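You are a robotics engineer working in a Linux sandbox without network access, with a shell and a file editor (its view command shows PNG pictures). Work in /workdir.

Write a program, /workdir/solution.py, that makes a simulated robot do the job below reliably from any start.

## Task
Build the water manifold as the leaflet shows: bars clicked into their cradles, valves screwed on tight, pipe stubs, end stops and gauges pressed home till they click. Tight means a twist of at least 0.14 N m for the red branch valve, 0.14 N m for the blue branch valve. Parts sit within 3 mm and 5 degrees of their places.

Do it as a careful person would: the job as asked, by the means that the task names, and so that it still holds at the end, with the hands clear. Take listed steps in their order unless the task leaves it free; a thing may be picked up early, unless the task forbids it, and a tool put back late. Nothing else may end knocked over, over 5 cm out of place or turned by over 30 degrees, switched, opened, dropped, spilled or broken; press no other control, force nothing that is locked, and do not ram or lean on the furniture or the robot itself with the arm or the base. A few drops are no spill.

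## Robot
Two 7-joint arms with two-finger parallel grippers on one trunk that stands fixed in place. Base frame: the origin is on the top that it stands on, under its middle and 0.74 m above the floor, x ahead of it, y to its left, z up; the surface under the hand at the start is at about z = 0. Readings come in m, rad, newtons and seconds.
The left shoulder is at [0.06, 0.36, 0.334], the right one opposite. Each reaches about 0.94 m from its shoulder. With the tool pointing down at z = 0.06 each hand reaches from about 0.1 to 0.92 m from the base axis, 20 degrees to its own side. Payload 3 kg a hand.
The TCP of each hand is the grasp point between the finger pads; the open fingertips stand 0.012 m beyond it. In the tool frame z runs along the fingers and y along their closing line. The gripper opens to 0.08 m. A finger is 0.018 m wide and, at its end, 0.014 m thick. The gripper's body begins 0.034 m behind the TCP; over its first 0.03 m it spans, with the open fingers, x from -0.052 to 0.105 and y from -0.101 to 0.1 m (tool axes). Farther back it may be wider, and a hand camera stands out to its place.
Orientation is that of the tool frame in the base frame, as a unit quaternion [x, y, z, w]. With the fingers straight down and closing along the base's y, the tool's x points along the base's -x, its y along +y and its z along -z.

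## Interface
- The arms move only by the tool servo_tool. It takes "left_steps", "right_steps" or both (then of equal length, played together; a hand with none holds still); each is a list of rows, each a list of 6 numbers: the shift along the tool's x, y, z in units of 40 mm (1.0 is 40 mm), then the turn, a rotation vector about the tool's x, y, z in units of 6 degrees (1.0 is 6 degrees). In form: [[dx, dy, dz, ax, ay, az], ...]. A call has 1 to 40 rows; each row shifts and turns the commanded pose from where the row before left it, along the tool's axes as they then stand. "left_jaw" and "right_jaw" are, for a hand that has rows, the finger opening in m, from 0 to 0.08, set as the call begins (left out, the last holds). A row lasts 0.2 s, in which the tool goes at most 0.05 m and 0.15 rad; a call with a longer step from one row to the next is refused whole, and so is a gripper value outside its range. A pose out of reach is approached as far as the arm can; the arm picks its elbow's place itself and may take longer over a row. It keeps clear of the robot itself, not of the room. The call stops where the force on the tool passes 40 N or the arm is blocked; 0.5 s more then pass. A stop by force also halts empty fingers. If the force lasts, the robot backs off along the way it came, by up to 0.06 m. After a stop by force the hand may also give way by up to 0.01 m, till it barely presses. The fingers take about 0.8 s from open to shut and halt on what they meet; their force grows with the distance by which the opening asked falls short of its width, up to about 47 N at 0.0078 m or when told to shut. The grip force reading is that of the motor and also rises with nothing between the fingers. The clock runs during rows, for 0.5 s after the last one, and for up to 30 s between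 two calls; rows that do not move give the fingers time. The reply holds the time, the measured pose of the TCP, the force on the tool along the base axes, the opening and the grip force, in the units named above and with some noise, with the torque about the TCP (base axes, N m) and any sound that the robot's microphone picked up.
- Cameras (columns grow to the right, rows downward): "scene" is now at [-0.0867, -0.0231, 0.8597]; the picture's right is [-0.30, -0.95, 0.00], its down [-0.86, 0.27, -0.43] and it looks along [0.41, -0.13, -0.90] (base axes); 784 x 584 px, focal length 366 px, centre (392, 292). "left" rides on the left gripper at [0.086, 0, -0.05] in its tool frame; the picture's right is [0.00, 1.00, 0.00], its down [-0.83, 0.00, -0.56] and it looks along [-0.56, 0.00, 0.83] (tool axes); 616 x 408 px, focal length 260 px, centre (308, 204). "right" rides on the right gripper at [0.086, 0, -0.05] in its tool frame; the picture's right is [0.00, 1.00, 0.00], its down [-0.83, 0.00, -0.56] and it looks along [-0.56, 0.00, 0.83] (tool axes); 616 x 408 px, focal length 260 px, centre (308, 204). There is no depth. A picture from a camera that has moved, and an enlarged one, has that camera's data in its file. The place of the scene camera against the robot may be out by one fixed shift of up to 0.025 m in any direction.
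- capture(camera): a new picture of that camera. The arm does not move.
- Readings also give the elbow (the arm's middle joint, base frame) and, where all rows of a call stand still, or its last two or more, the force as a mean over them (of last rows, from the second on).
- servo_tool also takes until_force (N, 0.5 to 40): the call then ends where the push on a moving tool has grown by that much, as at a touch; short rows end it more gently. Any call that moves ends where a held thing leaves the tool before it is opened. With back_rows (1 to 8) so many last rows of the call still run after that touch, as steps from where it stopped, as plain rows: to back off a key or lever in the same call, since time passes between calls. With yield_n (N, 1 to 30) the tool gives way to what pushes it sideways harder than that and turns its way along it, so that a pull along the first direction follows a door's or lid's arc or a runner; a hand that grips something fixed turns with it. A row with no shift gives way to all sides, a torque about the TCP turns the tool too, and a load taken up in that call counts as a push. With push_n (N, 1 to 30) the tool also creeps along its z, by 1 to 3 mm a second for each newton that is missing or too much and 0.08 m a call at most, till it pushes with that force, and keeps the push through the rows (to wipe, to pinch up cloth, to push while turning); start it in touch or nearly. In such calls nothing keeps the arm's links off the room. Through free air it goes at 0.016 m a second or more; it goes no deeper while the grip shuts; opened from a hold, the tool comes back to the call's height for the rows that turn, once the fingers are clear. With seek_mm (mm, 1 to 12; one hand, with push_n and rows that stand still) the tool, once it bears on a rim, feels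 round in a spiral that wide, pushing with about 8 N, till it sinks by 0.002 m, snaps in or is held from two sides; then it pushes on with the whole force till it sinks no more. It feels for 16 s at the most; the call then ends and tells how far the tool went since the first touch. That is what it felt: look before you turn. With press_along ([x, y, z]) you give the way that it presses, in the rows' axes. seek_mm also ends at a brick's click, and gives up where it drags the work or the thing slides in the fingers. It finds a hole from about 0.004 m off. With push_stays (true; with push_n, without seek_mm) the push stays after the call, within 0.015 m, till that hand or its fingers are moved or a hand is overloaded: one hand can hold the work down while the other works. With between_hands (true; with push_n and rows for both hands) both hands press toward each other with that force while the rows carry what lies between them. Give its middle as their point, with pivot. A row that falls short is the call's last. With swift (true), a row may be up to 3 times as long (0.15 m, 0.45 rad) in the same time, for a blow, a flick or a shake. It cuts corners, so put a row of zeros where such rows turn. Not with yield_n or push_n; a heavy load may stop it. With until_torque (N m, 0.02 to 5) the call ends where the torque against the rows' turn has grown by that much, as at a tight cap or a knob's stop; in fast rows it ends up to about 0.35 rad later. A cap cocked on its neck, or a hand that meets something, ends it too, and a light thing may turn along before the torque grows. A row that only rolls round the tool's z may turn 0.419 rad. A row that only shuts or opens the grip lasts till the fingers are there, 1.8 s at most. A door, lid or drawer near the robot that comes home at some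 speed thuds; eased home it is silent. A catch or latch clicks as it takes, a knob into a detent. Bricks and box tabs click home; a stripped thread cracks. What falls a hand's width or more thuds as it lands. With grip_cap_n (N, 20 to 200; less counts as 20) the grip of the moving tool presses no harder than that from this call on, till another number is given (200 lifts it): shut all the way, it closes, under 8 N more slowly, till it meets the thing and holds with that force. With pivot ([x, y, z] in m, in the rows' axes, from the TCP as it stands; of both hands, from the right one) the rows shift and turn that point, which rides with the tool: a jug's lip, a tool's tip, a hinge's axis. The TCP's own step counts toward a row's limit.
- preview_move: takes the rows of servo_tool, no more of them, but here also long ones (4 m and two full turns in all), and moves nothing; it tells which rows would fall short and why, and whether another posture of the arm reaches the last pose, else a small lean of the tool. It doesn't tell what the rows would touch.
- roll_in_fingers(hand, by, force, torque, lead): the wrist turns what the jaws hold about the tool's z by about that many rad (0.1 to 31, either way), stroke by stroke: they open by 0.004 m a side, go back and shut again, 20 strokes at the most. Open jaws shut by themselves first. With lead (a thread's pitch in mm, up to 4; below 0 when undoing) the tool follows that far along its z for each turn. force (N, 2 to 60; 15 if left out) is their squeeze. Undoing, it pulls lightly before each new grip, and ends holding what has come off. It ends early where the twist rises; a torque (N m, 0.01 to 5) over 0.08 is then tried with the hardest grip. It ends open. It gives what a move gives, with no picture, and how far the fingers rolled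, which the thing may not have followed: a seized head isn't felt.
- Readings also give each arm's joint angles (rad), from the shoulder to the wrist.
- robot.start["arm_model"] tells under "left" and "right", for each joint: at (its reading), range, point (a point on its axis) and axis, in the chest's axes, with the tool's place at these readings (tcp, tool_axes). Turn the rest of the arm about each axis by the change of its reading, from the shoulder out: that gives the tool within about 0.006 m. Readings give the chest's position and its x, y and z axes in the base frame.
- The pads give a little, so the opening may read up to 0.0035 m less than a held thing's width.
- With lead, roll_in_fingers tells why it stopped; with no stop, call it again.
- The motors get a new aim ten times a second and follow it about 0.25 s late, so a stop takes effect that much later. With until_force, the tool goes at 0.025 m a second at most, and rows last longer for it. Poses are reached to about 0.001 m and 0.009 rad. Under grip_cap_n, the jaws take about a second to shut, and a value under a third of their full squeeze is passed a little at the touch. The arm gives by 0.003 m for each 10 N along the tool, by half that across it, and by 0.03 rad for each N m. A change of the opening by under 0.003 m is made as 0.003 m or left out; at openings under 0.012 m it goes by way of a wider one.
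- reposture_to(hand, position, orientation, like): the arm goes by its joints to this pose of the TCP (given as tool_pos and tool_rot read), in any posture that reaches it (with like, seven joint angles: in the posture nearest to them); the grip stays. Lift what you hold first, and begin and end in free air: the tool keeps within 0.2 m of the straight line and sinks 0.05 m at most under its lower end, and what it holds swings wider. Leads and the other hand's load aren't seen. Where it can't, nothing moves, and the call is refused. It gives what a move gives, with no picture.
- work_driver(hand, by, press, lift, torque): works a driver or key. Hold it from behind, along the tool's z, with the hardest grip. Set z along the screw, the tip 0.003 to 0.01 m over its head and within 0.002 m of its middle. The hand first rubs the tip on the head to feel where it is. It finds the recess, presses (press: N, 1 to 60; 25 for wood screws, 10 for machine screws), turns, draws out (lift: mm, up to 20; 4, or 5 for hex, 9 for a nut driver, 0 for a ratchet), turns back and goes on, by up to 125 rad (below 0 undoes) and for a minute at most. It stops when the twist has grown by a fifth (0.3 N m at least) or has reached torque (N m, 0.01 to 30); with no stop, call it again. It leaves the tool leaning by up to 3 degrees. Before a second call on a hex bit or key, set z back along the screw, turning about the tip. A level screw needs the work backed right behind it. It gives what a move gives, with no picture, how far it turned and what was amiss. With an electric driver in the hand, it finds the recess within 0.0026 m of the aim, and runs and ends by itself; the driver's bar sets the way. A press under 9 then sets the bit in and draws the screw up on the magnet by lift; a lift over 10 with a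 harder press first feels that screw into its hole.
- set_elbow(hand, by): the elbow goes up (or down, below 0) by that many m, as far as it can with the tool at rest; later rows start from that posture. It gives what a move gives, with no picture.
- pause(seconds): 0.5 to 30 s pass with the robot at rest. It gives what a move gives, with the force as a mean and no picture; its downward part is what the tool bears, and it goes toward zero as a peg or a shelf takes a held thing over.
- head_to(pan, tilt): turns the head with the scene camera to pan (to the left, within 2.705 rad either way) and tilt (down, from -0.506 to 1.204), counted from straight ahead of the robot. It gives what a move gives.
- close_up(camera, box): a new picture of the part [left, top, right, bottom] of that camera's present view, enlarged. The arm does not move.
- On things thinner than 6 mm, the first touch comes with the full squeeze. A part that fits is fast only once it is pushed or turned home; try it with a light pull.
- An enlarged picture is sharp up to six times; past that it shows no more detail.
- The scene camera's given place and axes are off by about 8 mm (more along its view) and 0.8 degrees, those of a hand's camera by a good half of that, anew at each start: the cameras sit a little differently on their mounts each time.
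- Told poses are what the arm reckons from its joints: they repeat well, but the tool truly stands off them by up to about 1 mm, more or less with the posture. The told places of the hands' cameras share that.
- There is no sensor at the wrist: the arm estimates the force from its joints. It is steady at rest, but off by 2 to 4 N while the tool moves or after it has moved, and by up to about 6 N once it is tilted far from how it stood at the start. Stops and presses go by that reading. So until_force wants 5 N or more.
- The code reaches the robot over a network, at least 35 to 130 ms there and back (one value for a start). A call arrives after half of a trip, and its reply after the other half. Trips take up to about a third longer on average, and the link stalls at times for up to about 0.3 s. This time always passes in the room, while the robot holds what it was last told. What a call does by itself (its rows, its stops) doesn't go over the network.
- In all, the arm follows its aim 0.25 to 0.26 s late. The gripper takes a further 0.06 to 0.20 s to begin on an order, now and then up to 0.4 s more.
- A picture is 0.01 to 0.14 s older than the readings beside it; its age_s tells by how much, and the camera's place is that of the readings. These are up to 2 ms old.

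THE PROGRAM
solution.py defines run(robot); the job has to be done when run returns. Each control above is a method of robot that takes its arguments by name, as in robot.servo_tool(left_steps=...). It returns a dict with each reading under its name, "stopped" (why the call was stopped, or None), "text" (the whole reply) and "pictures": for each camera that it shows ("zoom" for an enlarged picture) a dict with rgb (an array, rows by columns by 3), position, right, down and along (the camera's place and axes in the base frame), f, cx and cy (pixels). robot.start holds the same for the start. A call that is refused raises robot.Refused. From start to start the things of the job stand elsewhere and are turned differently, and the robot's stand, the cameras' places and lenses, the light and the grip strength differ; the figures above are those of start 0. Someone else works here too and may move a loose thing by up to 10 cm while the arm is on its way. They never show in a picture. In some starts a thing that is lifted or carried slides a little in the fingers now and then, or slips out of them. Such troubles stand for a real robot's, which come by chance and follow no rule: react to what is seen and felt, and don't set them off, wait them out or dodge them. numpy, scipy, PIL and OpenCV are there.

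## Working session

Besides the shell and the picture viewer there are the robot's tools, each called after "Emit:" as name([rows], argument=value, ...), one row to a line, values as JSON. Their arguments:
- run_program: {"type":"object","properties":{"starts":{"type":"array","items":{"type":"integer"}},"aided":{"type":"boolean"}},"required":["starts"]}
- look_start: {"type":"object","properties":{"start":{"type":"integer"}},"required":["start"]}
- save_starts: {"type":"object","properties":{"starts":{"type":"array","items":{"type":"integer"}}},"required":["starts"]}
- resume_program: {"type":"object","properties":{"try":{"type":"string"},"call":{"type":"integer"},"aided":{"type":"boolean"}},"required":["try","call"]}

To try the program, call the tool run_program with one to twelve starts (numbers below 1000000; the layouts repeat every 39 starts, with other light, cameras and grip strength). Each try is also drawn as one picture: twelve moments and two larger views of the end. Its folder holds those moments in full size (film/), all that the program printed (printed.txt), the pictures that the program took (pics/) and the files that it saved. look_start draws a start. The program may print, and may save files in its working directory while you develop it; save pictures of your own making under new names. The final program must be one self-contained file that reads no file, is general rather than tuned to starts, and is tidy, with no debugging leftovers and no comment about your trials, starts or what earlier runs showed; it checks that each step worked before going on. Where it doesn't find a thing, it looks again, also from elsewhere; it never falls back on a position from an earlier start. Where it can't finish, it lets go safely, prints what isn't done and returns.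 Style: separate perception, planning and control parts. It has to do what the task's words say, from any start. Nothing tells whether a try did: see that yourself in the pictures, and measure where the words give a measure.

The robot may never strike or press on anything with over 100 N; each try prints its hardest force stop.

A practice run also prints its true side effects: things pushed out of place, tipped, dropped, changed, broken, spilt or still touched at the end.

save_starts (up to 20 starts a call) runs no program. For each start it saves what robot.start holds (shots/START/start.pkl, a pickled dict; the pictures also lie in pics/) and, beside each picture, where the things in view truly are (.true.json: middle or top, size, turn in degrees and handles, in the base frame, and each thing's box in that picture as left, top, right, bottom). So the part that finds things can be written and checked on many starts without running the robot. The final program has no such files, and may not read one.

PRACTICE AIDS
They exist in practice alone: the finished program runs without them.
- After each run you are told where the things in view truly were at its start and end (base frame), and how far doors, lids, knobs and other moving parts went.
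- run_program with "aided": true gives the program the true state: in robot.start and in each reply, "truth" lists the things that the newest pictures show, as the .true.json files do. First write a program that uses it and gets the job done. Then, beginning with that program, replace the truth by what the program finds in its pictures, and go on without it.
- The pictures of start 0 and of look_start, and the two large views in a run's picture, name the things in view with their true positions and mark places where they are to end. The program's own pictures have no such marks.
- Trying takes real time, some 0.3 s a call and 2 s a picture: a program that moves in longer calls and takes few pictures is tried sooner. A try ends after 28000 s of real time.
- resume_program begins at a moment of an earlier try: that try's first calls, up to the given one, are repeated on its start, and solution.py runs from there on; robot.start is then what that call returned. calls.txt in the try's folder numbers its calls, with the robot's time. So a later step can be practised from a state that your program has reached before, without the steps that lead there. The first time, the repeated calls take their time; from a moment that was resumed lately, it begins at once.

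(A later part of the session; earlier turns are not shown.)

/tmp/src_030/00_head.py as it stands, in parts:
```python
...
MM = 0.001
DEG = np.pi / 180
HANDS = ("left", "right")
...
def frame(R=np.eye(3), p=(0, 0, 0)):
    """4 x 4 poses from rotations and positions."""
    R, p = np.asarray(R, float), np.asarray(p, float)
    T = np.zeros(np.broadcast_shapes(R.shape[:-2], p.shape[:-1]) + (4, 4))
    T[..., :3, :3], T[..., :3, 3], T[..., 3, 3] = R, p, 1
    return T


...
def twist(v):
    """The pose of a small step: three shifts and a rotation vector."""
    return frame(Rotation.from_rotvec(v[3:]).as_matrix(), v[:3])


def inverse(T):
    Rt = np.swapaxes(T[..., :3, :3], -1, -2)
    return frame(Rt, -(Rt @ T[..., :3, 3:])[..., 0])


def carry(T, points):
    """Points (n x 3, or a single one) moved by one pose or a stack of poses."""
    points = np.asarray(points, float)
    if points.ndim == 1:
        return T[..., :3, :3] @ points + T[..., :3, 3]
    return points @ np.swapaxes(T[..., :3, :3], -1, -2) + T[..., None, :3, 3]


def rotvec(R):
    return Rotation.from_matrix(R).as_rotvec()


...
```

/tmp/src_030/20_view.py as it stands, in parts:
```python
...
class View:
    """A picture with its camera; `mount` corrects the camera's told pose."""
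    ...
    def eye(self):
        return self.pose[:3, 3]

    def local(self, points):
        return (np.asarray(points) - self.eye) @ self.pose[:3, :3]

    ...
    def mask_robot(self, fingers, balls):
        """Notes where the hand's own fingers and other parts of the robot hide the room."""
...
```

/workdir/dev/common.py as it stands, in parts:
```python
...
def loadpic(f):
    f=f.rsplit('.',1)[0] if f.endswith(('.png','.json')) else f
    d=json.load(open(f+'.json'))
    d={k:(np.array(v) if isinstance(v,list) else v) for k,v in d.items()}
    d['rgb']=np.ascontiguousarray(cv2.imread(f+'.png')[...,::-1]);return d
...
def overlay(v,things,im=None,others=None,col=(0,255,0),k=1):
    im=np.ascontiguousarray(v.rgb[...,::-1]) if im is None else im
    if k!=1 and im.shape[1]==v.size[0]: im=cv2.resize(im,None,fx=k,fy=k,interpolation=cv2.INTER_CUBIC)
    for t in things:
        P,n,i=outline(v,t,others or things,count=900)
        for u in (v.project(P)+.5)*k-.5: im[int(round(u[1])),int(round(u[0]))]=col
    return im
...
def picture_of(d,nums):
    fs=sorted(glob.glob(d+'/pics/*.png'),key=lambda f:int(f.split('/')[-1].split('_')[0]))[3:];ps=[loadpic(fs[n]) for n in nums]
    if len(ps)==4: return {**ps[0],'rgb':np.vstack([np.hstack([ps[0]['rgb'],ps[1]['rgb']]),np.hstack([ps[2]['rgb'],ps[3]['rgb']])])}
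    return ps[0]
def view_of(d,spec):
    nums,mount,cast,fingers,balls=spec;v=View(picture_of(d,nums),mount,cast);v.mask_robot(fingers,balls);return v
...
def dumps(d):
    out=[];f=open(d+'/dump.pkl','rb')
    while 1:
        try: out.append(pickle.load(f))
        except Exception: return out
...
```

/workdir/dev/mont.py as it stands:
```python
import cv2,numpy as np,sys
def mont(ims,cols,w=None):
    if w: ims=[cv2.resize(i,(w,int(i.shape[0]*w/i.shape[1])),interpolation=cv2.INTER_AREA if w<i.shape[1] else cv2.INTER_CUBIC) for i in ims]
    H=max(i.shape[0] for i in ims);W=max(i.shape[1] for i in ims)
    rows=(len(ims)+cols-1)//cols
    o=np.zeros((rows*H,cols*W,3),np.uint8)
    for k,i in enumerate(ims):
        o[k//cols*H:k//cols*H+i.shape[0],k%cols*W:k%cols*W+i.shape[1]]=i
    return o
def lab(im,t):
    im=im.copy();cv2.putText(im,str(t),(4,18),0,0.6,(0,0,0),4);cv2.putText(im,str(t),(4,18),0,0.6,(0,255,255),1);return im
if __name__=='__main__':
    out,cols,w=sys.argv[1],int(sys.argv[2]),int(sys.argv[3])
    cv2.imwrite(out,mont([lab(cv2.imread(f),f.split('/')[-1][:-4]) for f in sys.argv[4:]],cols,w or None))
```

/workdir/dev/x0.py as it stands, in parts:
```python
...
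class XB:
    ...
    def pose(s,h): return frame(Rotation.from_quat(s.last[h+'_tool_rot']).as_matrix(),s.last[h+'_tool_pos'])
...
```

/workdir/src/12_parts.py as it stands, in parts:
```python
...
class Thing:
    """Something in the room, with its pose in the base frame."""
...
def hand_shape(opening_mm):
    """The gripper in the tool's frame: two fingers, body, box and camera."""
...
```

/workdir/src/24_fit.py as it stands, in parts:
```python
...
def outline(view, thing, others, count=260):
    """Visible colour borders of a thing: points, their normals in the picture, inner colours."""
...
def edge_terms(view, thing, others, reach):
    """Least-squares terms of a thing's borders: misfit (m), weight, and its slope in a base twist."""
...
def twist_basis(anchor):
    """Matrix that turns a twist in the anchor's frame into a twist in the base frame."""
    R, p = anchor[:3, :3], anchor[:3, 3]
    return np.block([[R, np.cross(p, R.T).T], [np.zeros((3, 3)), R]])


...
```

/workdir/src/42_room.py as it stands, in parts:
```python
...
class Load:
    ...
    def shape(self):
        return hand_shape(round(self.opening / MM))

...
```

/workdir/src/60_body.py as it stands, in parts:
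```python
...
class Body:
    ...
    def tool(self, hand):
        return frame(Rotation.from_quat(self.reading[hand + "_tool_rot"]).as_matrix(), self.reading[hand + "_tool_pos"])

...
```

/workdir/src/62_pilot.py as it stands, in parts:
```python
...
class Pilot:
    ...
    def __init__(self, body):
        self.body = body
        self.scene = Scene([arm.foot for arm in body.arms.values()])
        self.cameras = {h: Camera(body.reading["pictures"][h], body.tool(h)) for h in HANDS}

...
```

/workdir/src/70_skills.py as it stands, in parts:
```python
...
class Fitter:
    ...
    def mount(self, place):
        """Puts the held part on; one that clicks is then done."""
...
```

```bash
cd /workdir && cat > dev/t_cal.py <<'E'
from common import *
def calls(d):
    out=[];f=open(d+'/calls.pkl','rb')
    while 1:
        try: out.append(pickle.load(f))
        except Exception: return out
def survey_views(d,s):
    """hand -> list of (kind, picture) till the survey's end"""
    n=int([l for l in open(d+'/log.txt') if 'survey' in l][0].split('#')[1].split()[0])
    fs=sorted(glob.glob(d+'/pics/*.png'),key=lambda f:int(f.split('/')[-1].split('_')[0]))[3:]
    kinds=[l.split()[3] for l in open(d+'/calls.txt') if int(l.split()[0])<=n and l.split()[3] in('capture','close_up')]
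    start=pickle.load(open('/workdir/shots/%d/start.pkl'%(s%39),'rb'))
    D=dumps(d)[0];out={h:[] for h in HANDS};k=0
    fars={tuple(sp[0]):sp for sp in D[2]}
    return fs,kinds,D
if __name__=='__main__':
  for s in map(int,sys.argv[1:]):
    d='runs/032_start%d'%s;fs,kinds,D=survey_views(d,s)
    print(s,''.join(k[1] for k in kinds),[ (sp[0][0]) for sp in D[2]],[f.split('/')[-1] for f,k in zip(fs,kinds) if k=='capture'])
E
python3 dev/t_cal.py 13 1 10 0; grep -h survey runs/032_start*/log.txt | cut -c1-200; for s in 0 1 2 3 4 5 7 10 13 16 21 31; do echo $s $(grep -B1 'aim part' runs/032_start$s/log.txt | grep hold | awk 'NR%2==1' | sed -E 's/.*hold ([0-9.]+) (\[[^]]*\]).*/\2/' | tr -d ' ' | head -4) $(grep PLAN runs/032_start$s/log.txt | grep mount | awk '{print $7}' | cut -c1 | tr -d '\n'); done
```

```text
13 llllllllllllllllllllllllllllaaaallllllllllllllllllllaaaa [12, 16, 20, 24, 32, 36, 40, 44, 48] ['063_left.png', '071_left.png', '074_left.png', '078_left.png', '128_right.png', '135_right.png', '139_right.png', '146_right.png']
1 llllllllllllllllllllaaaallllllllllllllllllllaaaa [4, 8, 12, 16, 24, 28, 32, 36, 40] ['044_left.png', '048_left.png', '051_left.png', '055_left.png', '105_right.png', '110_right.png', '114_right.png', '117_right.png']
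10 llllllllllllllllllllaaaalllllllllllllllllllla [4, 8, 12, 16, 24, 28, 32, 36, 40] ['045_left.png', '049_left.png', '052_left.png', '056_left.png', '105_right.png']
0 llllllllllllllllllllaaaallllllllllllllllllllaaaa [4, 8, 12, 16, 24, 28, 32, 36, 40] ['041_left.png', '045_left.png', '048_left.png', '052_left.png', '098_right.png', '101_right.png', '105_right.png', '109_right.png']
  92.2 #95 survey 22 missing {} board [314.0, -149.5, 0.1] [([-3.8, -2.6, 1.7], [0.5, -0.1, 0.1]), ([0.1, -1.8, 2.8], [-0.1, -0.0, -0.2])]
 110.4 #100 survey 22 missing {} board [313.3, -251.0, 0.9] [([0.1, 3.0, -6.2], [-0.1, 0.0, 0.5]), ([1.9, 3.8, 8.4], [-0.1, -0.4, -0.3])]
  90.2 #91 survey 22 missing {} board [315.8, -249.0, -0.6] [([1.6, 6.0, -3.6], [0.4, 0.1, -0.1]), ([-2.2, -7.7, -5.5], [-0.2, 0.4, 0.0])]
 132.9 #125 survey 22 missing {} board [315.3, -251.7, 0.4] [([-2.4, 1.1, -10.3], [0.2, -0.0, 0.0]), ([-2.4, 0.8, -5.7], [-0.4, 0.1, -0.1])]
  81.8 #85 survey 22 missing {} board [265.3, -199.0, 0.6] [([-3.1, -0.6, -1.1], [0.3, -0.0, 0.0]), ([-4.4, 2.8, 2.7], [-0.2, 0.3, -0.3])]
 102.7 #104 survey 22 missing {} board [315.3, -100.7, -0.3] [([-3.0, 2.0, 1.1], [-0.3, -0.2, 0.1]), ([-3.9, -1.0, 5.3], [-0.4, 0.1, 0.5])]
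  83.0 #84 survey 22 missing {} board [314.2, 249.5, 1.0] [([3.1, -1.2, 0.8], [0.4, 0.3, 0.0]), ([-0.7, -4.4, -7.9], [0.1, 0.4, 0.2])]
 121.3 #119 survey 22 missing {} board [314.8, -248.7, -1.1] [([0.3, -0.0, -4.0], [-0.2, 0.3, -0.1]), ([2.3, -2.2, 4.1], [-0.4, 0.1, -0.3])]
  84.4 #85 survey 22 missing {('short stub', 3): 1} board [265.6, -199.7, 0.6] [([4.7, 0.3, -6.8], [0.5, -0.3, 0.0]), ([-2.4, -2.9, 5.8], [0.1, 0.3, 0.4])]
  84.4 #85 survey 22 missing {('short stub', 4): 1} board [316.2, 249.9, -1.2] [([4.2, -4.1, 0.8], [0.1, -0.4, 0.2]), ([-1.8, 1.1, -7.2], [0.1, -0.2, -0.5])]
  88.0 #94 survey 22 missing {} board [316.1, -148.8, -0.6] [([-4.6, 1.8, -2.3], [-0.1, 0.5, -0.2]), ([0.3, 1.6, 2.7], [-0.1, 0.2, -0.2])]
 107.5 #102 survey 22 missing {} board [314.5, -247.4, 0.1] [([2.0, -1.8, -5.3], [0.2, 0.0, 0.3]), ([3.8, -1.1, -6.9], [0.0, -0.1, -0.3])]
0 [-0.2,1.6,-0.0] [1.7,1.6,0.1] [0.9,1.1,0.1] [1.4,-0.1,-0.1] rrrl
1 [-0.7,0.9,-0.1] [0.5,-0.4,-0.8] [0.4,-0.8,-0.6] [0.1,-0.6,-0.1] rrrr
2 [0.5,0.2,0.0] r
3 [-1.8,1.0,1.0] [0.5,0.7,0.2] [-0.4,0.6,1.5] [0.0,-0.2,0.2] rrrr
4 [-1.3,-0.2,-0.0] [-2.6,-0.3,0.0] [-2.3,-0.5,0.1] [-1.0,0.2,0.1] lrrr
5 [-0.2,-0.8,0.0] [0.1,1.2,0.1] [-0.7,1.1,-0.0] [0.3,1.0,0.1] rrlr
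7 [-0.3,1.3,-0.0] [0.1,0.3,0.1] [-0.5,0.5,2.0] [-1.0,1.2,0.7] rrrr
10 [-0.8,-0.2,0.0] [-0.4,0.2,0.1] [-0.0,0.4,0.2] [1.9,-0.2,0.1] rrrrr
13 [1.9,0.5,-0.0] [-3.7,-1.2,4.3] [-3.0,-1.2,3.8] [-2.2,-1.5,4.1] rrrrr
16 [1.6,-0.5,0.0] [1.0,1.1,0.3] [-1.3,0.7,0.0] [-1.7,0.6,-0.0] rrlrr
21 [-0.2,0.3,-0.0] [-1.2,-0.3,-1.3] [-0.6,0.3,-0.0] rlr
31 [1.1,0.3,0.1] [0.7,-1.8,0.1] [0.2,-1.4,-0.3] [-1.9,-0.4,-0.1] rrlllr
```

```bash
cd /workdir && cat > dev/t_cal.py <<'E'
from common import *
def calls(d):
    out=[];f=open(d+'/calls.pkl','rb')
    while 1:
        try: out.append(pickle.load(f))
        except Exception: return out
def cal_views(d,s):
    n=int([l for l in open(d+'/log.txt') if 'survey' in l][0].split('#')[1].split()[0])
    fs=sorted(glob.glob(d+'/pics/*.png'),key=lambda f:int(f.split('/')[-1].split('_')[0]))[3:]
    kinds=[l.split()[3] for l in open(d+'/calls.txt') if int(l.split()[0])<=n and l.split()[3] in('capture','close_up')]
    start=pickle.load(open('/workdir/shots/%d/start.pkl'%(s%39),'rb'))
    D=dumps(d)[0];out={h:[] for h in HANDS};mounts={}
    caps=[k for k,x in enumerate(kinds) if x=='capture'];lastleft=max([k for k in caps if 'left' in fs[k]])
    for sp in D[2]:
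        h='left' if sp[0][0]<lastleft else 'right';out[h].append(view_of(d,sp));mounts[h]=sp[1:3]
    for k in caps:
        h='left' if 'left' in fs[k] else 'right';p=loadpic(fs[k]);v=View(p,*mounts[h])
        on=inverse(frame(Rotation.from_quat(start[h+'_tool_rot']).as_matrix(),start[h+'_tool_pos']))@View(start['pictures'][h]).told
        v.mask_robot([carry(v.told@inverse(on),f.corners) for f in hand_shape(80).solids[:4]],np.zeros((0,4)));out[h].append(v)
    board=[Thing(*t) for t in D[3] if t[0]=='board'][0]
    return out,mounts,board
def cal2(views,board,mount,fs=0.02,verbose=False):
    spread=np.array([6*MM]*3+[0.01]*3+[0.02,0.02,0.5*MM,0.001,0.001,0.05]+[fs,.5*MM]);start,state=board.pose,np.zeros(14)
    state[:3]=mount[:3,3];state[3:6]=rotvec(mount[:3,:3]);f0=[v.f for v in views]
    for reach in np.repeat((3*MM,1.5*MM,1*MM),3):
        H,g=np.eye(14),-state/spread;res=[]
        for view,f in zip(views,f0):
            view.pose=view.told@twist(state[:6]);view.f=f*(1+state[12])
            pts,normals,inner=outline(view,board,[])
            misfit,weight,slope=edge_terms(view,board,[],reach)
            if not len(misfit): continue
            p=view.local(pts)
            J=np.c_[-slope@twist_basis(view.pose),slope@twist_basis(board.pose),(normals*p[:,:2]).sum(1),np.ones(len(p))]*spread
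            w=weight/(0.25*reach)**2*40/max(len(misfit),40);m=misfit-state[13]
            H,g=H+J.T@(J*w[:,None]),g+J.T@(w*m);res.append((round(float(np.sqrt((weight*m**2).sum()/weight.sum()))*1e3,2),round(float((weight>.03).mean()),1)))
        state=state+spread*np.linalg.solve(H,g);board.pose=start@twist(state[6:12])
    for v,f in zip(views,f0): v.f=f
    return state,np.sqrt(np.diag(np.linalg.inv(H)))*spread,res
if __name__=='__main__':
  for s in map(int,sys.argv[1:]):
    d='runs/032_start%d'%s;V,M,board=cal_views(d,s);p0=board.pose
    for h in HANDS:
        for fs in (1e-6,.02):
            board.pose=p0;st,sd,res=cal2(V[h],board,M[h][0],fs)
            print(s,h,'was',(M[h][0][:3,3]*1e3).round(1),'now',(st[:3]*1e3).round(1),(st[3:6]/DEG).round(2),'board',(board.pose[:3,3]*1e3).round(1),'f%% %.2f+-%.2f swell %.2f'%(st[12]*100,sd[12]*100,st[13]*1e3),'rms',np.mean([r[0] for r in res]).round(3),len(res))
E
timeout 550 python3 dev/t_cal.py 13 1 10 0 4
```

```text
13 left was [ -2.4   1.1 -10.3] now [ -2.2   1.5 -10.6] [ 0.25 -0.06  0.04] board [ 314.8 -248.5   -0.3] f% -0.00+-0.00 swell 0.01 rms 0.365 8
13 left was [ -2.4   1.1 -10.3] now [ -2.6   2.2 -10.1] [0.32 0.01 0.06] board [ 314.8 -248.5    0.4] f% -0.44+-0.06 swell 0.00 rms 0.345 8
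13 right was [-2.4  0.8 -5.7] now [-1.9  1.8 -7.3] [-0.3   0.01 -0.19] board [ 315.3 -251.4    0.8] f% 0.00+-0.00 swell 0.24 rms 0.489 9
13 right was [-2.4  0.8 -5.7] now [-2.6  1.2 -8.8] [-0.37  0.18 -0.23] board [ 315.3 -251.2   -0. ] f% 0.88+-0.09 swell 0.22 rms 0.459 9
1 left was [ 0.1  3.  -6.2] now [ 0.5  3.4 -6.4] [-0.04  0.    0.47] board [ 316.5 -249.2    0.5] f% 0.00+-0.00 swell -0.10 rms 0.328 8
1 left was [ 0.1  3.  -6.2] now [ 0.5  3.1 -6.5] [-0.08 -0.01  0.47] board [ 316.5 -249.2    0.2] f% 0.14+-0.09 swell -0.10 rms 0.326 8
1 right was [1.9 3.8 8.4] now [1.7 4.7 7.8] [ 0.03 -0.34 -0.35] board [ 313.3 -251.     1.7] f% 0.00+-0.00 swell -0.00 rms 0.323 9
1 right was [1.9 3.8 8.4] now [1.4 4.3 7.4] [ 0.01 -0.28 -0.32] board [ 313.3 -251.     1. ] f% 0.40+-0.06 swell 0.00 rms 0.318 9
10 left was [ 1.6  6.  -3.6] now [ 2.4  5.  -2.9] [ 0.25 -0.06 -0.14] board [ 314.1 -251.3   -1.2] f% -0.00+-0.00 swell -0.04 rms 0.332 8
10 left was [ 1.6  6.  -3.6] now [ 2.4  5.  -2.9] [ 0.26 -0.05 -0.14] board [ 314.1 -251.3   -1.2] f% -0.01+-0.08 swell -0.04 rms 0.332 8
10 right was [-2.2 -7.7 -5.5] now [-2.1 -7.3 -5. ] [-0.18  0.31  0.02] board [ 315.5 -249.5   -0.8] f% 0.00+-0.00 swell -0.09 rms 0.385 6
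10 right was [-2.2 -7.7 -5.5] now [-2.3 -7.2 -5.7] [-0.15  0.34  0.03] board [ 315.5 -249.4   -1. ] f% 0.25+-0.08 swell -0.08 rms 0.383 6
0 left was [-3.8 -2.6  1.7] now [-3.7 -2.5  1.6] [ 0.5  -0.1   0.08] board [ 316.1 -150.1   -0.4] f% -0.00+-0.00 swell -0.07 rms 0.33 8
0 left was [-3.8 -2.6  1.7] now [-3.8 -2.5  1.4] [ 0.48 -0.1   0.09] board [ 316.1 -150.1   -0.3] f% 0.08+-0.08 swell -0.07 rms 0.332 8
0 right was [ 0.1 -1.8  2.8] now [ 0.1 -1.2  2.6] [-0.08  0.   -0.23] board [ 313.9 -149.5    0.7] f% 0.00+-0.00 swell -0.09 rms 0.326 9
0 right was [ 0.1 -1.8  2.8] now [-0.3 -1.4  2.2] [-0.09  0.06 -0.23] board [ 313.9 -149.5    0.4] f% 0.25+-0.07 swell -0.08 rms 0.321 9Traceback (most recent call last):
  File "/workdir/dev/t_cal.py", line 41, in <module>
    d='runs/032_start%d'%s;V,M,board=cal_views(d,s);p0=board.pose
                                     ~~~~~~~~~^^^^^
  File "/workdir/dev/t_cal.py", line 13, in cal_views
    caps=[k for k,x in enumerate(kinds) if x=='capture'];lastleft=max([k for k in caps if 'left' in fs[k]])
                                                                  ~~~^^^^^^^^^^^^^^^^^^^^^^^^^^^^^^^^^^^^^^
ValueError: max() iterable argument is empty
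```

```bash
cd /workdir && python3 - <<'E'
import sys;sys.path.insert(0,'dev')
from t_cal import *
ims=[]
for s,h in ((13,'right'),(1,'left')):
    d='runs/032_start%d'%s;V,M,board=cal_views(d,s)
    for v in (V[h][1],V[h][-1]):
        im=overlay(v,[board],others=[board]);ims.append(cv2.resize(im,(800,530),interpolation=cv2.INTER_AREA if im.shape[1]>800 else cv2.INTER_CUBIC))
cv2.imwrite('v/a.jpg',mont(ims,2))
E
```

```text
(no output)
```

View /workdir/v/a.jpg

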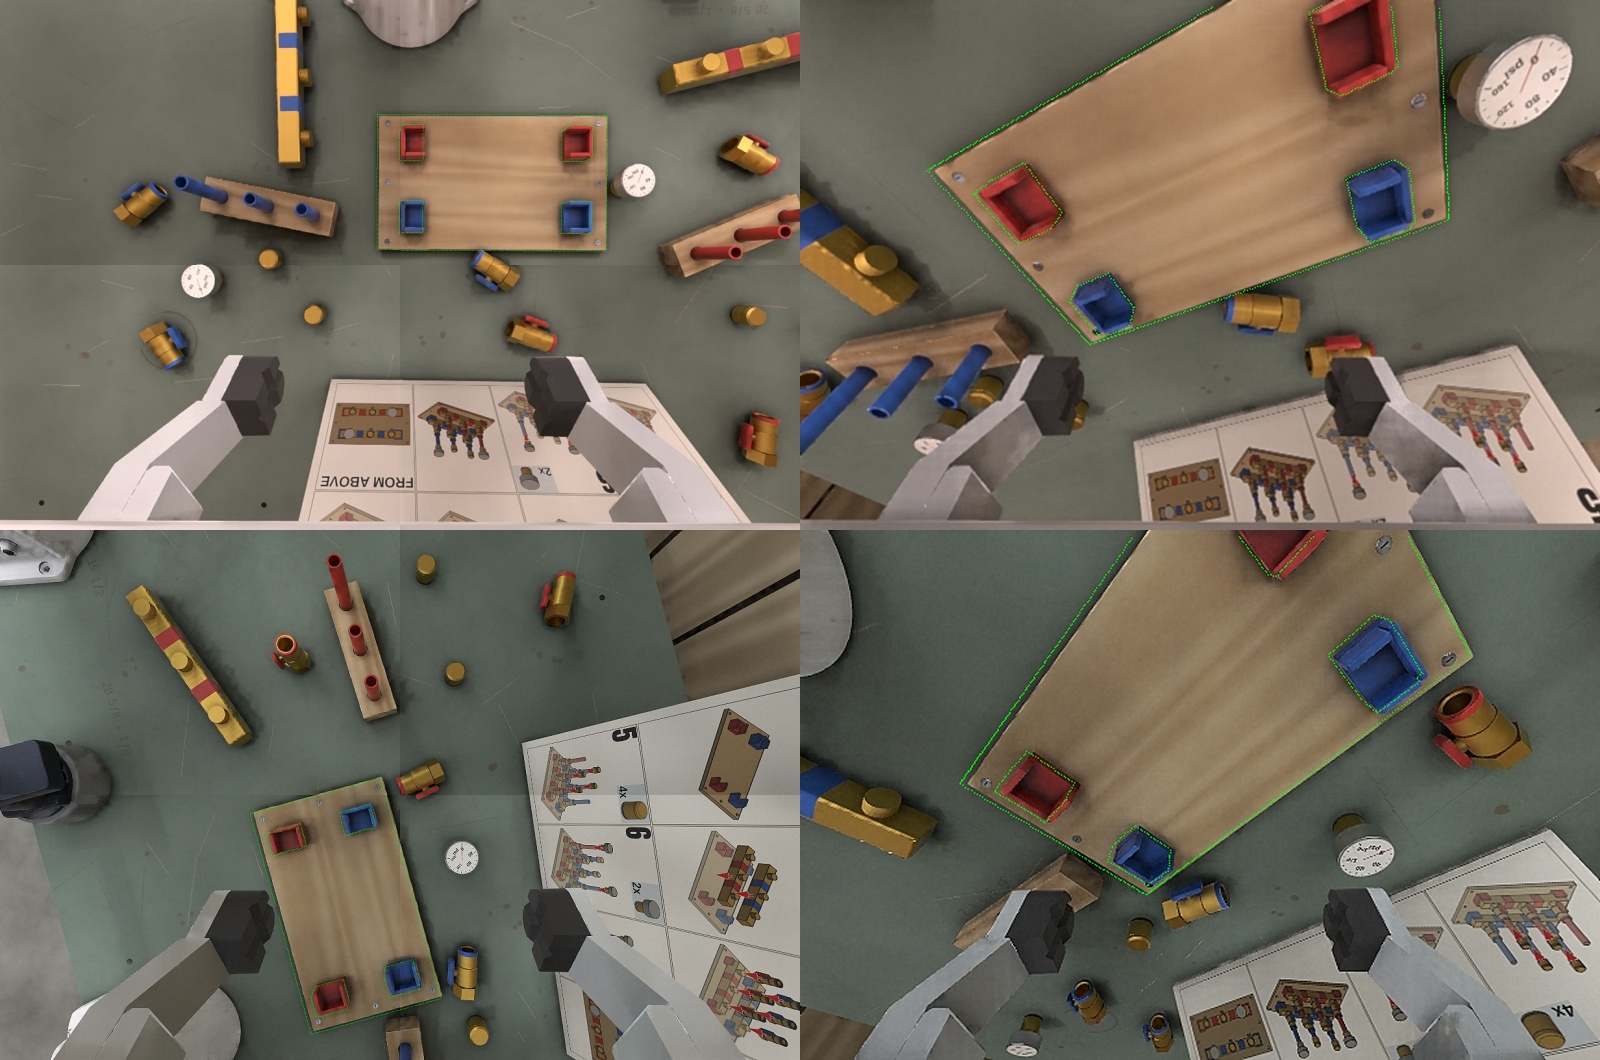

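```bash
cd /workdir && python3 - <<'E'
import sys;sys.path.insert(0,'dev')
from t_cal import *
ims=[]
for s,h,k in ((13,'right',2),(0,'left',2),(1,'right',3),(7,'left',2)):
    d='runs/032_start%d'%s;V,M,board=cal_views(d,s);v=V[h][k]
    H,W=v.rgb.shape[:2];im=v.rgb[int(.62*H):int(.9*H),int(.22*W):int(.78*W),::-1]
    im=(255*(im/255.)**.6).astype('u1');ims.append(cv2.resize(im,None,fx=2.2,fy=2.2,interpolation=cv2.INTER_CUBIC)[40:440])
cv2.imwrite('v/a.jpg',mont(ims,1))
E
```

```text
(no output)
```

View /workdir/v/a.jpg

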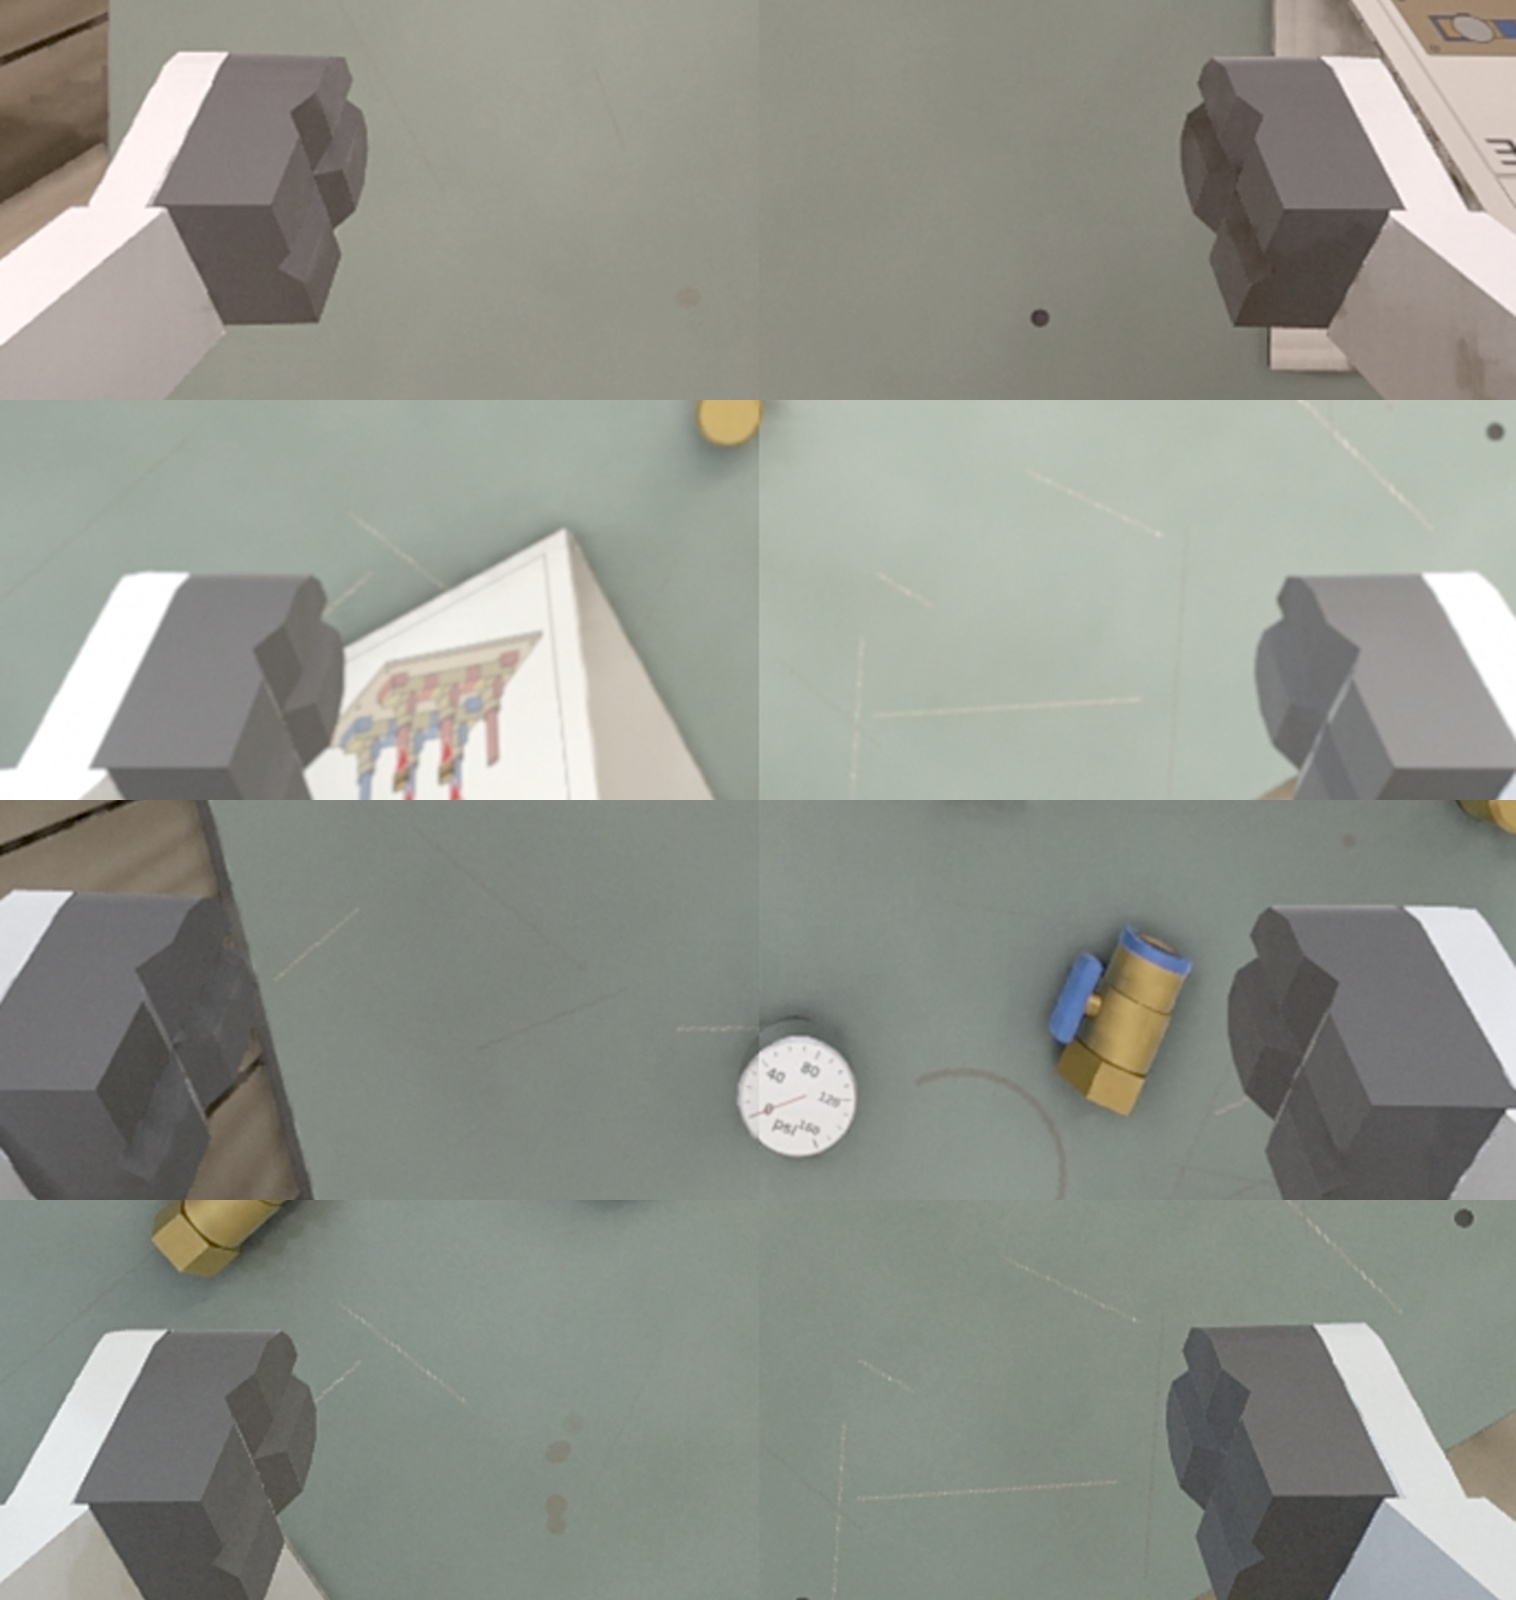

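```bash
cd /workdir && cat > dev/t_fing.py <<'E'
from t_cal import *
def gather():
    out=[]
    for r in ('030','031','032'):
      for d in sorted(glob.glob('runs/%s_start*'%r)):
        s=int(d.split('start')[1])
        if not os.path.exists(d+'/dump.pkl'): continue
        D=dumps(d)
        if not D: continue
        D=D[0];start=pickle.load(open('/workdir/shots/%d/start.pkl'%(s%39),'rb'));G={}
        for sp in D[2]: G.setdefault(sp[1].tobytes(),[]).append(sp)
        for h,g in zip(HANDS,G.values()):
            if any(o['s']==s and o['h']==h for o in out): continue
            ps=[picture_of(d,sp[0]) for sp in g]
            on=inverse(frame(Rotation.from_quat(start[h+'_tool_rot']).as_matrix(),start[h+'_tool_pos']))@View(start['pictures'][h]).told
            out.append(dict(s=s,h=h,d=d,on=on,mount=g[0][1],f=ps[0]['f'],c=np.array([ps[0]['cx'],ps[0]['cy']])-.5,w=start[h+'_gripper_width'],
              gray=[cv2.cvtColor(p['rgb'],cv2.COLOR_RGB2GRAY) for p in ps]))
    pickle.dump(out,open('v/fing.pkl','wb'));return out
if __name__=='__main__':
    G=gather();print(len(G));ims=[]
    for g in G[:4]:
        im=cv2.cvtColor(np.mean(g['gray'],0).astype('u1'),cv2.COLOR_GRAY2BGR);im=cv2.resize(im,None,fx=2,fy=2);T=inverse(g['on']@g['mount'])
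        for sd in (1,-1):
            for a,b in (((8.75,10,-6),(8.75,10,12)),((8.75,0,12),(8.75,14.3,12)),((-8.75,0,-6),(-8.75,10,-6)),((8.75,0,-6),(8.75,10,-6))):
                P=np.array([a,b])*MM;P[:,1]=sd*(P[:,1]+.04);p=carry(T,P);u=((p[:,:2]/p[:,2:]*g['f']+g['c'])+.5)*2-.5
                cv2.line(im,tuple(u[0].round().astype(int).tolist()),tuple(u[1].round().astype(int).tolist()),(0,255,0))
        ims.append(im[1050:1500,480:1980]);print(g['s'],g['h'],g['on'][:3,3]*1e3,g['f'],g['w'])
    cv2.imwrite('v/a.jpg',mont(ims,1,1100))
E
timeout 550 python3 dev/t_fing.py
```

```text
34
0 left [ 85.   -0.3 -49.9] 521.0 0.0801
0 right [ 86.9     0.075 -50.7  ] 521.0 0.0801
1 left [ 85.298   1.171 -50.   ] 521.0 0.0799
1 right [ 86.908  -0.779 -51.026] 521.0 0.0799
```

View /workdir/v/a.jpg

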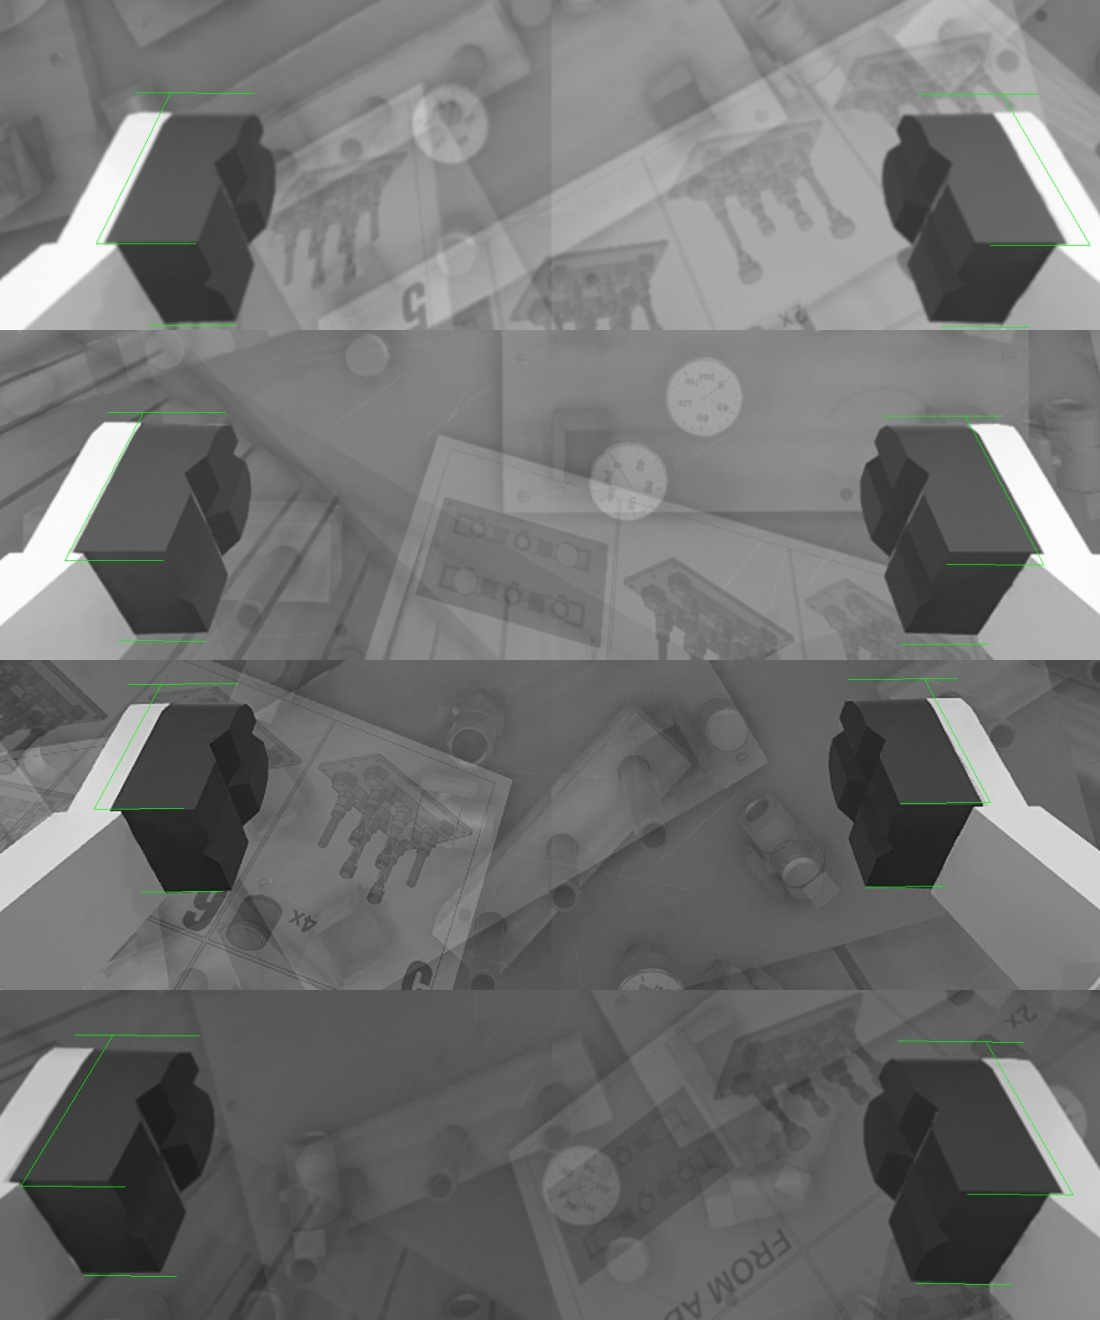

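```bash
cd /workdir && cat > /tmp/a.py <<'E'
import sys;sys.path.insert(0,'/workdir/dev')
from t_cal import *
for s in (0,1):
  d='runs/032_start%d'%s;C={c[0]:c for c in calls(d)}
  fs=sorted(glob.glob(d+'/pics/*.png'),key=lambda f:int(f.split('/')[-1].split('_')[0]))[3:]
  ns=[int(l.split()[0]) for l in open(d+'/calls.txt') if l.split()[3] in('capture','close_up')]
  k=0
  for n,f in zip(ns,fs):
    h='left' if 'left' in f else 'right' if 'right' in f else None
    if h and n-1 in C and h+'_tool_pos' in C[n-1][3]:
        r=C[n-1][3];T=frame(Rotation.from_quat(r[h+'_tool_rot']).as_matrix(),r[h+'_tool_pos']);j=json.load(open(f[:-4]+'.json'))
        on=inverse(T)@frame(np.array([j['right'],j['down'],j['along']]).T,j['position']);k+=1
        if k%3==0: print(s,n,h,on[:3,3]*1e3,on[:3,2],on[:3,0])
E
python3 /tmp/a.py | head -40
```

```text
0 43 left [ 86.911   0.614 -49.758] [-0.563  0.001  0.827] [-0.     1.    -0.002]
0 89 right [ 85.331   0.502 -50.844] [-0.561 -0.     0.828] [0.    1.    0.001]
0 103 right [ 86.559  -0.432 -50.64 ] [-0.563 -0.002  0.826] [0.    1.    0.002]
0 125 right [ 86.371   0.692 -50.677] [-0.562 -0.001  0.827] [0.001 1.    0.001]
0 181 right [ 85.58    0.259 -49.999] [-0.562 -0.     0.827] [-0.001  1.    -0.   ]
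0 202 right [ 86.764   0.473 -50.6  ] [-0.562 -0.     0.827] [0. 1. 0.]
0 322 right [ 86.309  -0.929 -50.507] [-0.564 -0.     0.826] [0.001 1.    0.001]
0 347 right [ 86.744  -0.781 -50.485] [-0.563  0.001  0.827] [0.002 1.    0.   ]
0 384 right [ 86.75    1.035 -50.742] [-0.561 -0.     0.827] [-0.001  1.    -0.   ]
0 497 left [ 85.452  -0.1   -49.823] [-0.562  0.     0.827] [0.001 1.    0.001]
0 523 left [ 85.309  -0.456 -50.637] [-0.561 -0.001  0.828] [-0.     1.     0.001]
0 549 left [ 87.338   0.268 -50.196] [-0.562  0.001  0.827] [-0.001  1.    -0.002]
0 574 left [ 85.39   -0.446 -50.037] [-0.561 -0.001  0.828] [-0.     1.     0.001]
0 728 left [ 86.769   0.772 -49.991] [-0.564  0.     0.826] [ 0.  1. -0.]
0 769 left [ 85.451  -0.643 -50.067] [-0.56  -0.     0.828] [0.001 1.    0.001]
0 839 left [ 86.632   0.328 -50.114] [-0.564  0.001  0.826] [-0.001  1.    -0.002]
0 878 left [ 85.629  -0.777 -50.181] [-0.562 -0.001  0.827] [-0.  1.  0.]
1 44 left [ 87.333  -0.77  -50.041] [-0.561  0.002  0.828] [ 0.001  1.    -0.001]
1 94 right [ 85.619   1.018 -50.739] [-0.561 -0.     0.828] [0.001 1.    0.001]
1 107 right [ 87.215  -0.698 -50.865] [-0.562  0.001  0.827] [ 0.001  1.    -0.   ]
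1 134 right [ 87.099  -0.781 -50.856] [-0.562  0.     0.827] [0.001 1.    0.   ]
1 156 right [ 86.515   1.483 -50.595] [-0.562 -0.001  0.827] [0.    1.    0.001]
1 182 right [ 86.55    0.719 -51.182] [-0.562  0.002  0.827] [ 0.002  1.    -0.001]
1 204 right [ 86.97    0.862 -50.774] [-0.562 -0.001  0.827] [0.001 1.    0.002]
1 258 right [ 86.572  -0.58  -51.816] [-0.563  0.004  0.826] [ 0.002  1.    -0.003]
1 284 right [ 86.834  -0.484 -51.006] [-0.563  0.001  0.827] [ 0.001  1.    -0.001]
1 317 left [ 85.046   0.513 -49.94 ] [-0.563  0.001  0.826] [ 0.002  1.    -0.   ]
1 435 right [ 85.096  -0.938 -50.602] [-0.562  0.003  0.827] [ 0.001  1.    -0.002]
1 461 right [ 86.629  -0.501 -51.552] [-0.563  0.003  0.827] [ 0.002  1.    -0.002]
1 483 right [ 87.124  -0.848 -50.851] [-0.563  0.001  0.827] [ 0.001  1.    -0.001]
1 534 left [ 87.577  -0.419 -49.672] [-0.563  0.002  0.827] [ 0.001  1.    -0.002]
1 565 left [ 84.871   0.619 -49.797] [-0.563 -0.001  0.827] [0.001 1.    0.002]
1 607 right [ 86.848  -0.01  -51.78 ] [-0.563  0.001  0.826] [ 0.     1.    -0.001]
1 634 right [ 87.098  -0.97  -50.6  ] [-0.563  0.002  0.826] [ 0.002  1.    -0.001]
1 659 right [ 84.981  -0.211 -50.546] [-0.562  0.002  0.827] [ 0.002  1.    -0.001]
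```

```bash
cd /workdir && cat runs/032_start1/pics/044_left.json; echo; cat > /tmp/a.py <<'E'
import sys;sys.path.insert(0,'/workdir/dev')
from t_cal import *
for s in (0,1,13):
  d='runs/032_start%d'%s;C={c[0]:c for c in calls(d)}
  fs=sorted(glob.glob(d+'/pics/*.png'),key=lambda f:int(f.split('/')[-1].split('_')[0]))[3:]
  ns=[int(l.split()[0]) for l in open(d+'/calls.txt') if l.split()[3] in('capture','close_up')]
  R={h:[] for h in HANDS}
  for n,f in zip(ns,fs):
    h='left' if 'left' in f else 'right' if 'right' in f else None
    if h and n-1 in C and h+'_tool_pos' in C[n-1][3]:
        r=C[n-1][3];T=frame(Rotation.from_quat(r[h+'_tool_rot']).as_matrix(),r[h+'_tool_pos']);j=json.load(open(f[:-4]+'.json'))
        Rc=Rotation.from_matrix(np.array([j['right'],j['down'],j['along']]).T).as_matrix()
        R[h].append((T,Rc,np.array(j['position'])))
  for h in HANDS:
    if len(R[h])<6: continue
    A=np.vstack([np.c_[Rc,np.eye(3)] for T,Rc,p in R[h]]);b=np.concatenate([p-T[:3,3] for T,Rc,p in R[h]]);x=np.linalg.lstsq(A,b,rcond=None)[0]
    print(s,h,len(R[h]),'in tool',R[h][0][0][:3,:3].T@R[h][0][1]@x[:3]*1e3,'base offset',x[3:]*1e3,'res',(A@x-b).reshape(-1,3).std(0)*1e3)
E
python3 /tmp/a.py | head -40
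```

```text
{"position": [0.2382, -0.2812, 0.217], "right": [-0.4252, 0.9051, -0.0016], "down": [0.7479, 0.3524, 0.5625], "along": [0.5097, 0.238, -0.8268], "f": 260.5, "cx": 308.0, "cy": 204.0, "age_s": 0.033}
0 left 31 in tool [ 86.101  -0.07  -50.559] base offset [ 0.858 -0.128 -0.393] res [0.18  0.163 0.179]
0 right 22 in tool [ 86.118   0.056 -50.415] base offset [-0.769  0.175  0.315] res [0.171 0.203 0.139]
1 left 12 in tool [ 86.214  -0.013 -48.154] base offset [0.782 1.105 1.676] res [0.102 0.1   0.128]
1 right 42 in tool [ 86.213  -0.061 -50.404] base offset [-0.887 -0.807  0.394] res [0.14  0.142 0.156]
13 left 16 in tool [ 86.249   0.025 -37.588] base offset [-0.333  1.362 12.068] res [0.111 0.139 0.198]
13 right 43 in tool [ 86.246   0.074 -50.26 ] base offset [ 0.052 -1.125  0.466] res [0.169 0.159 0.152]
```

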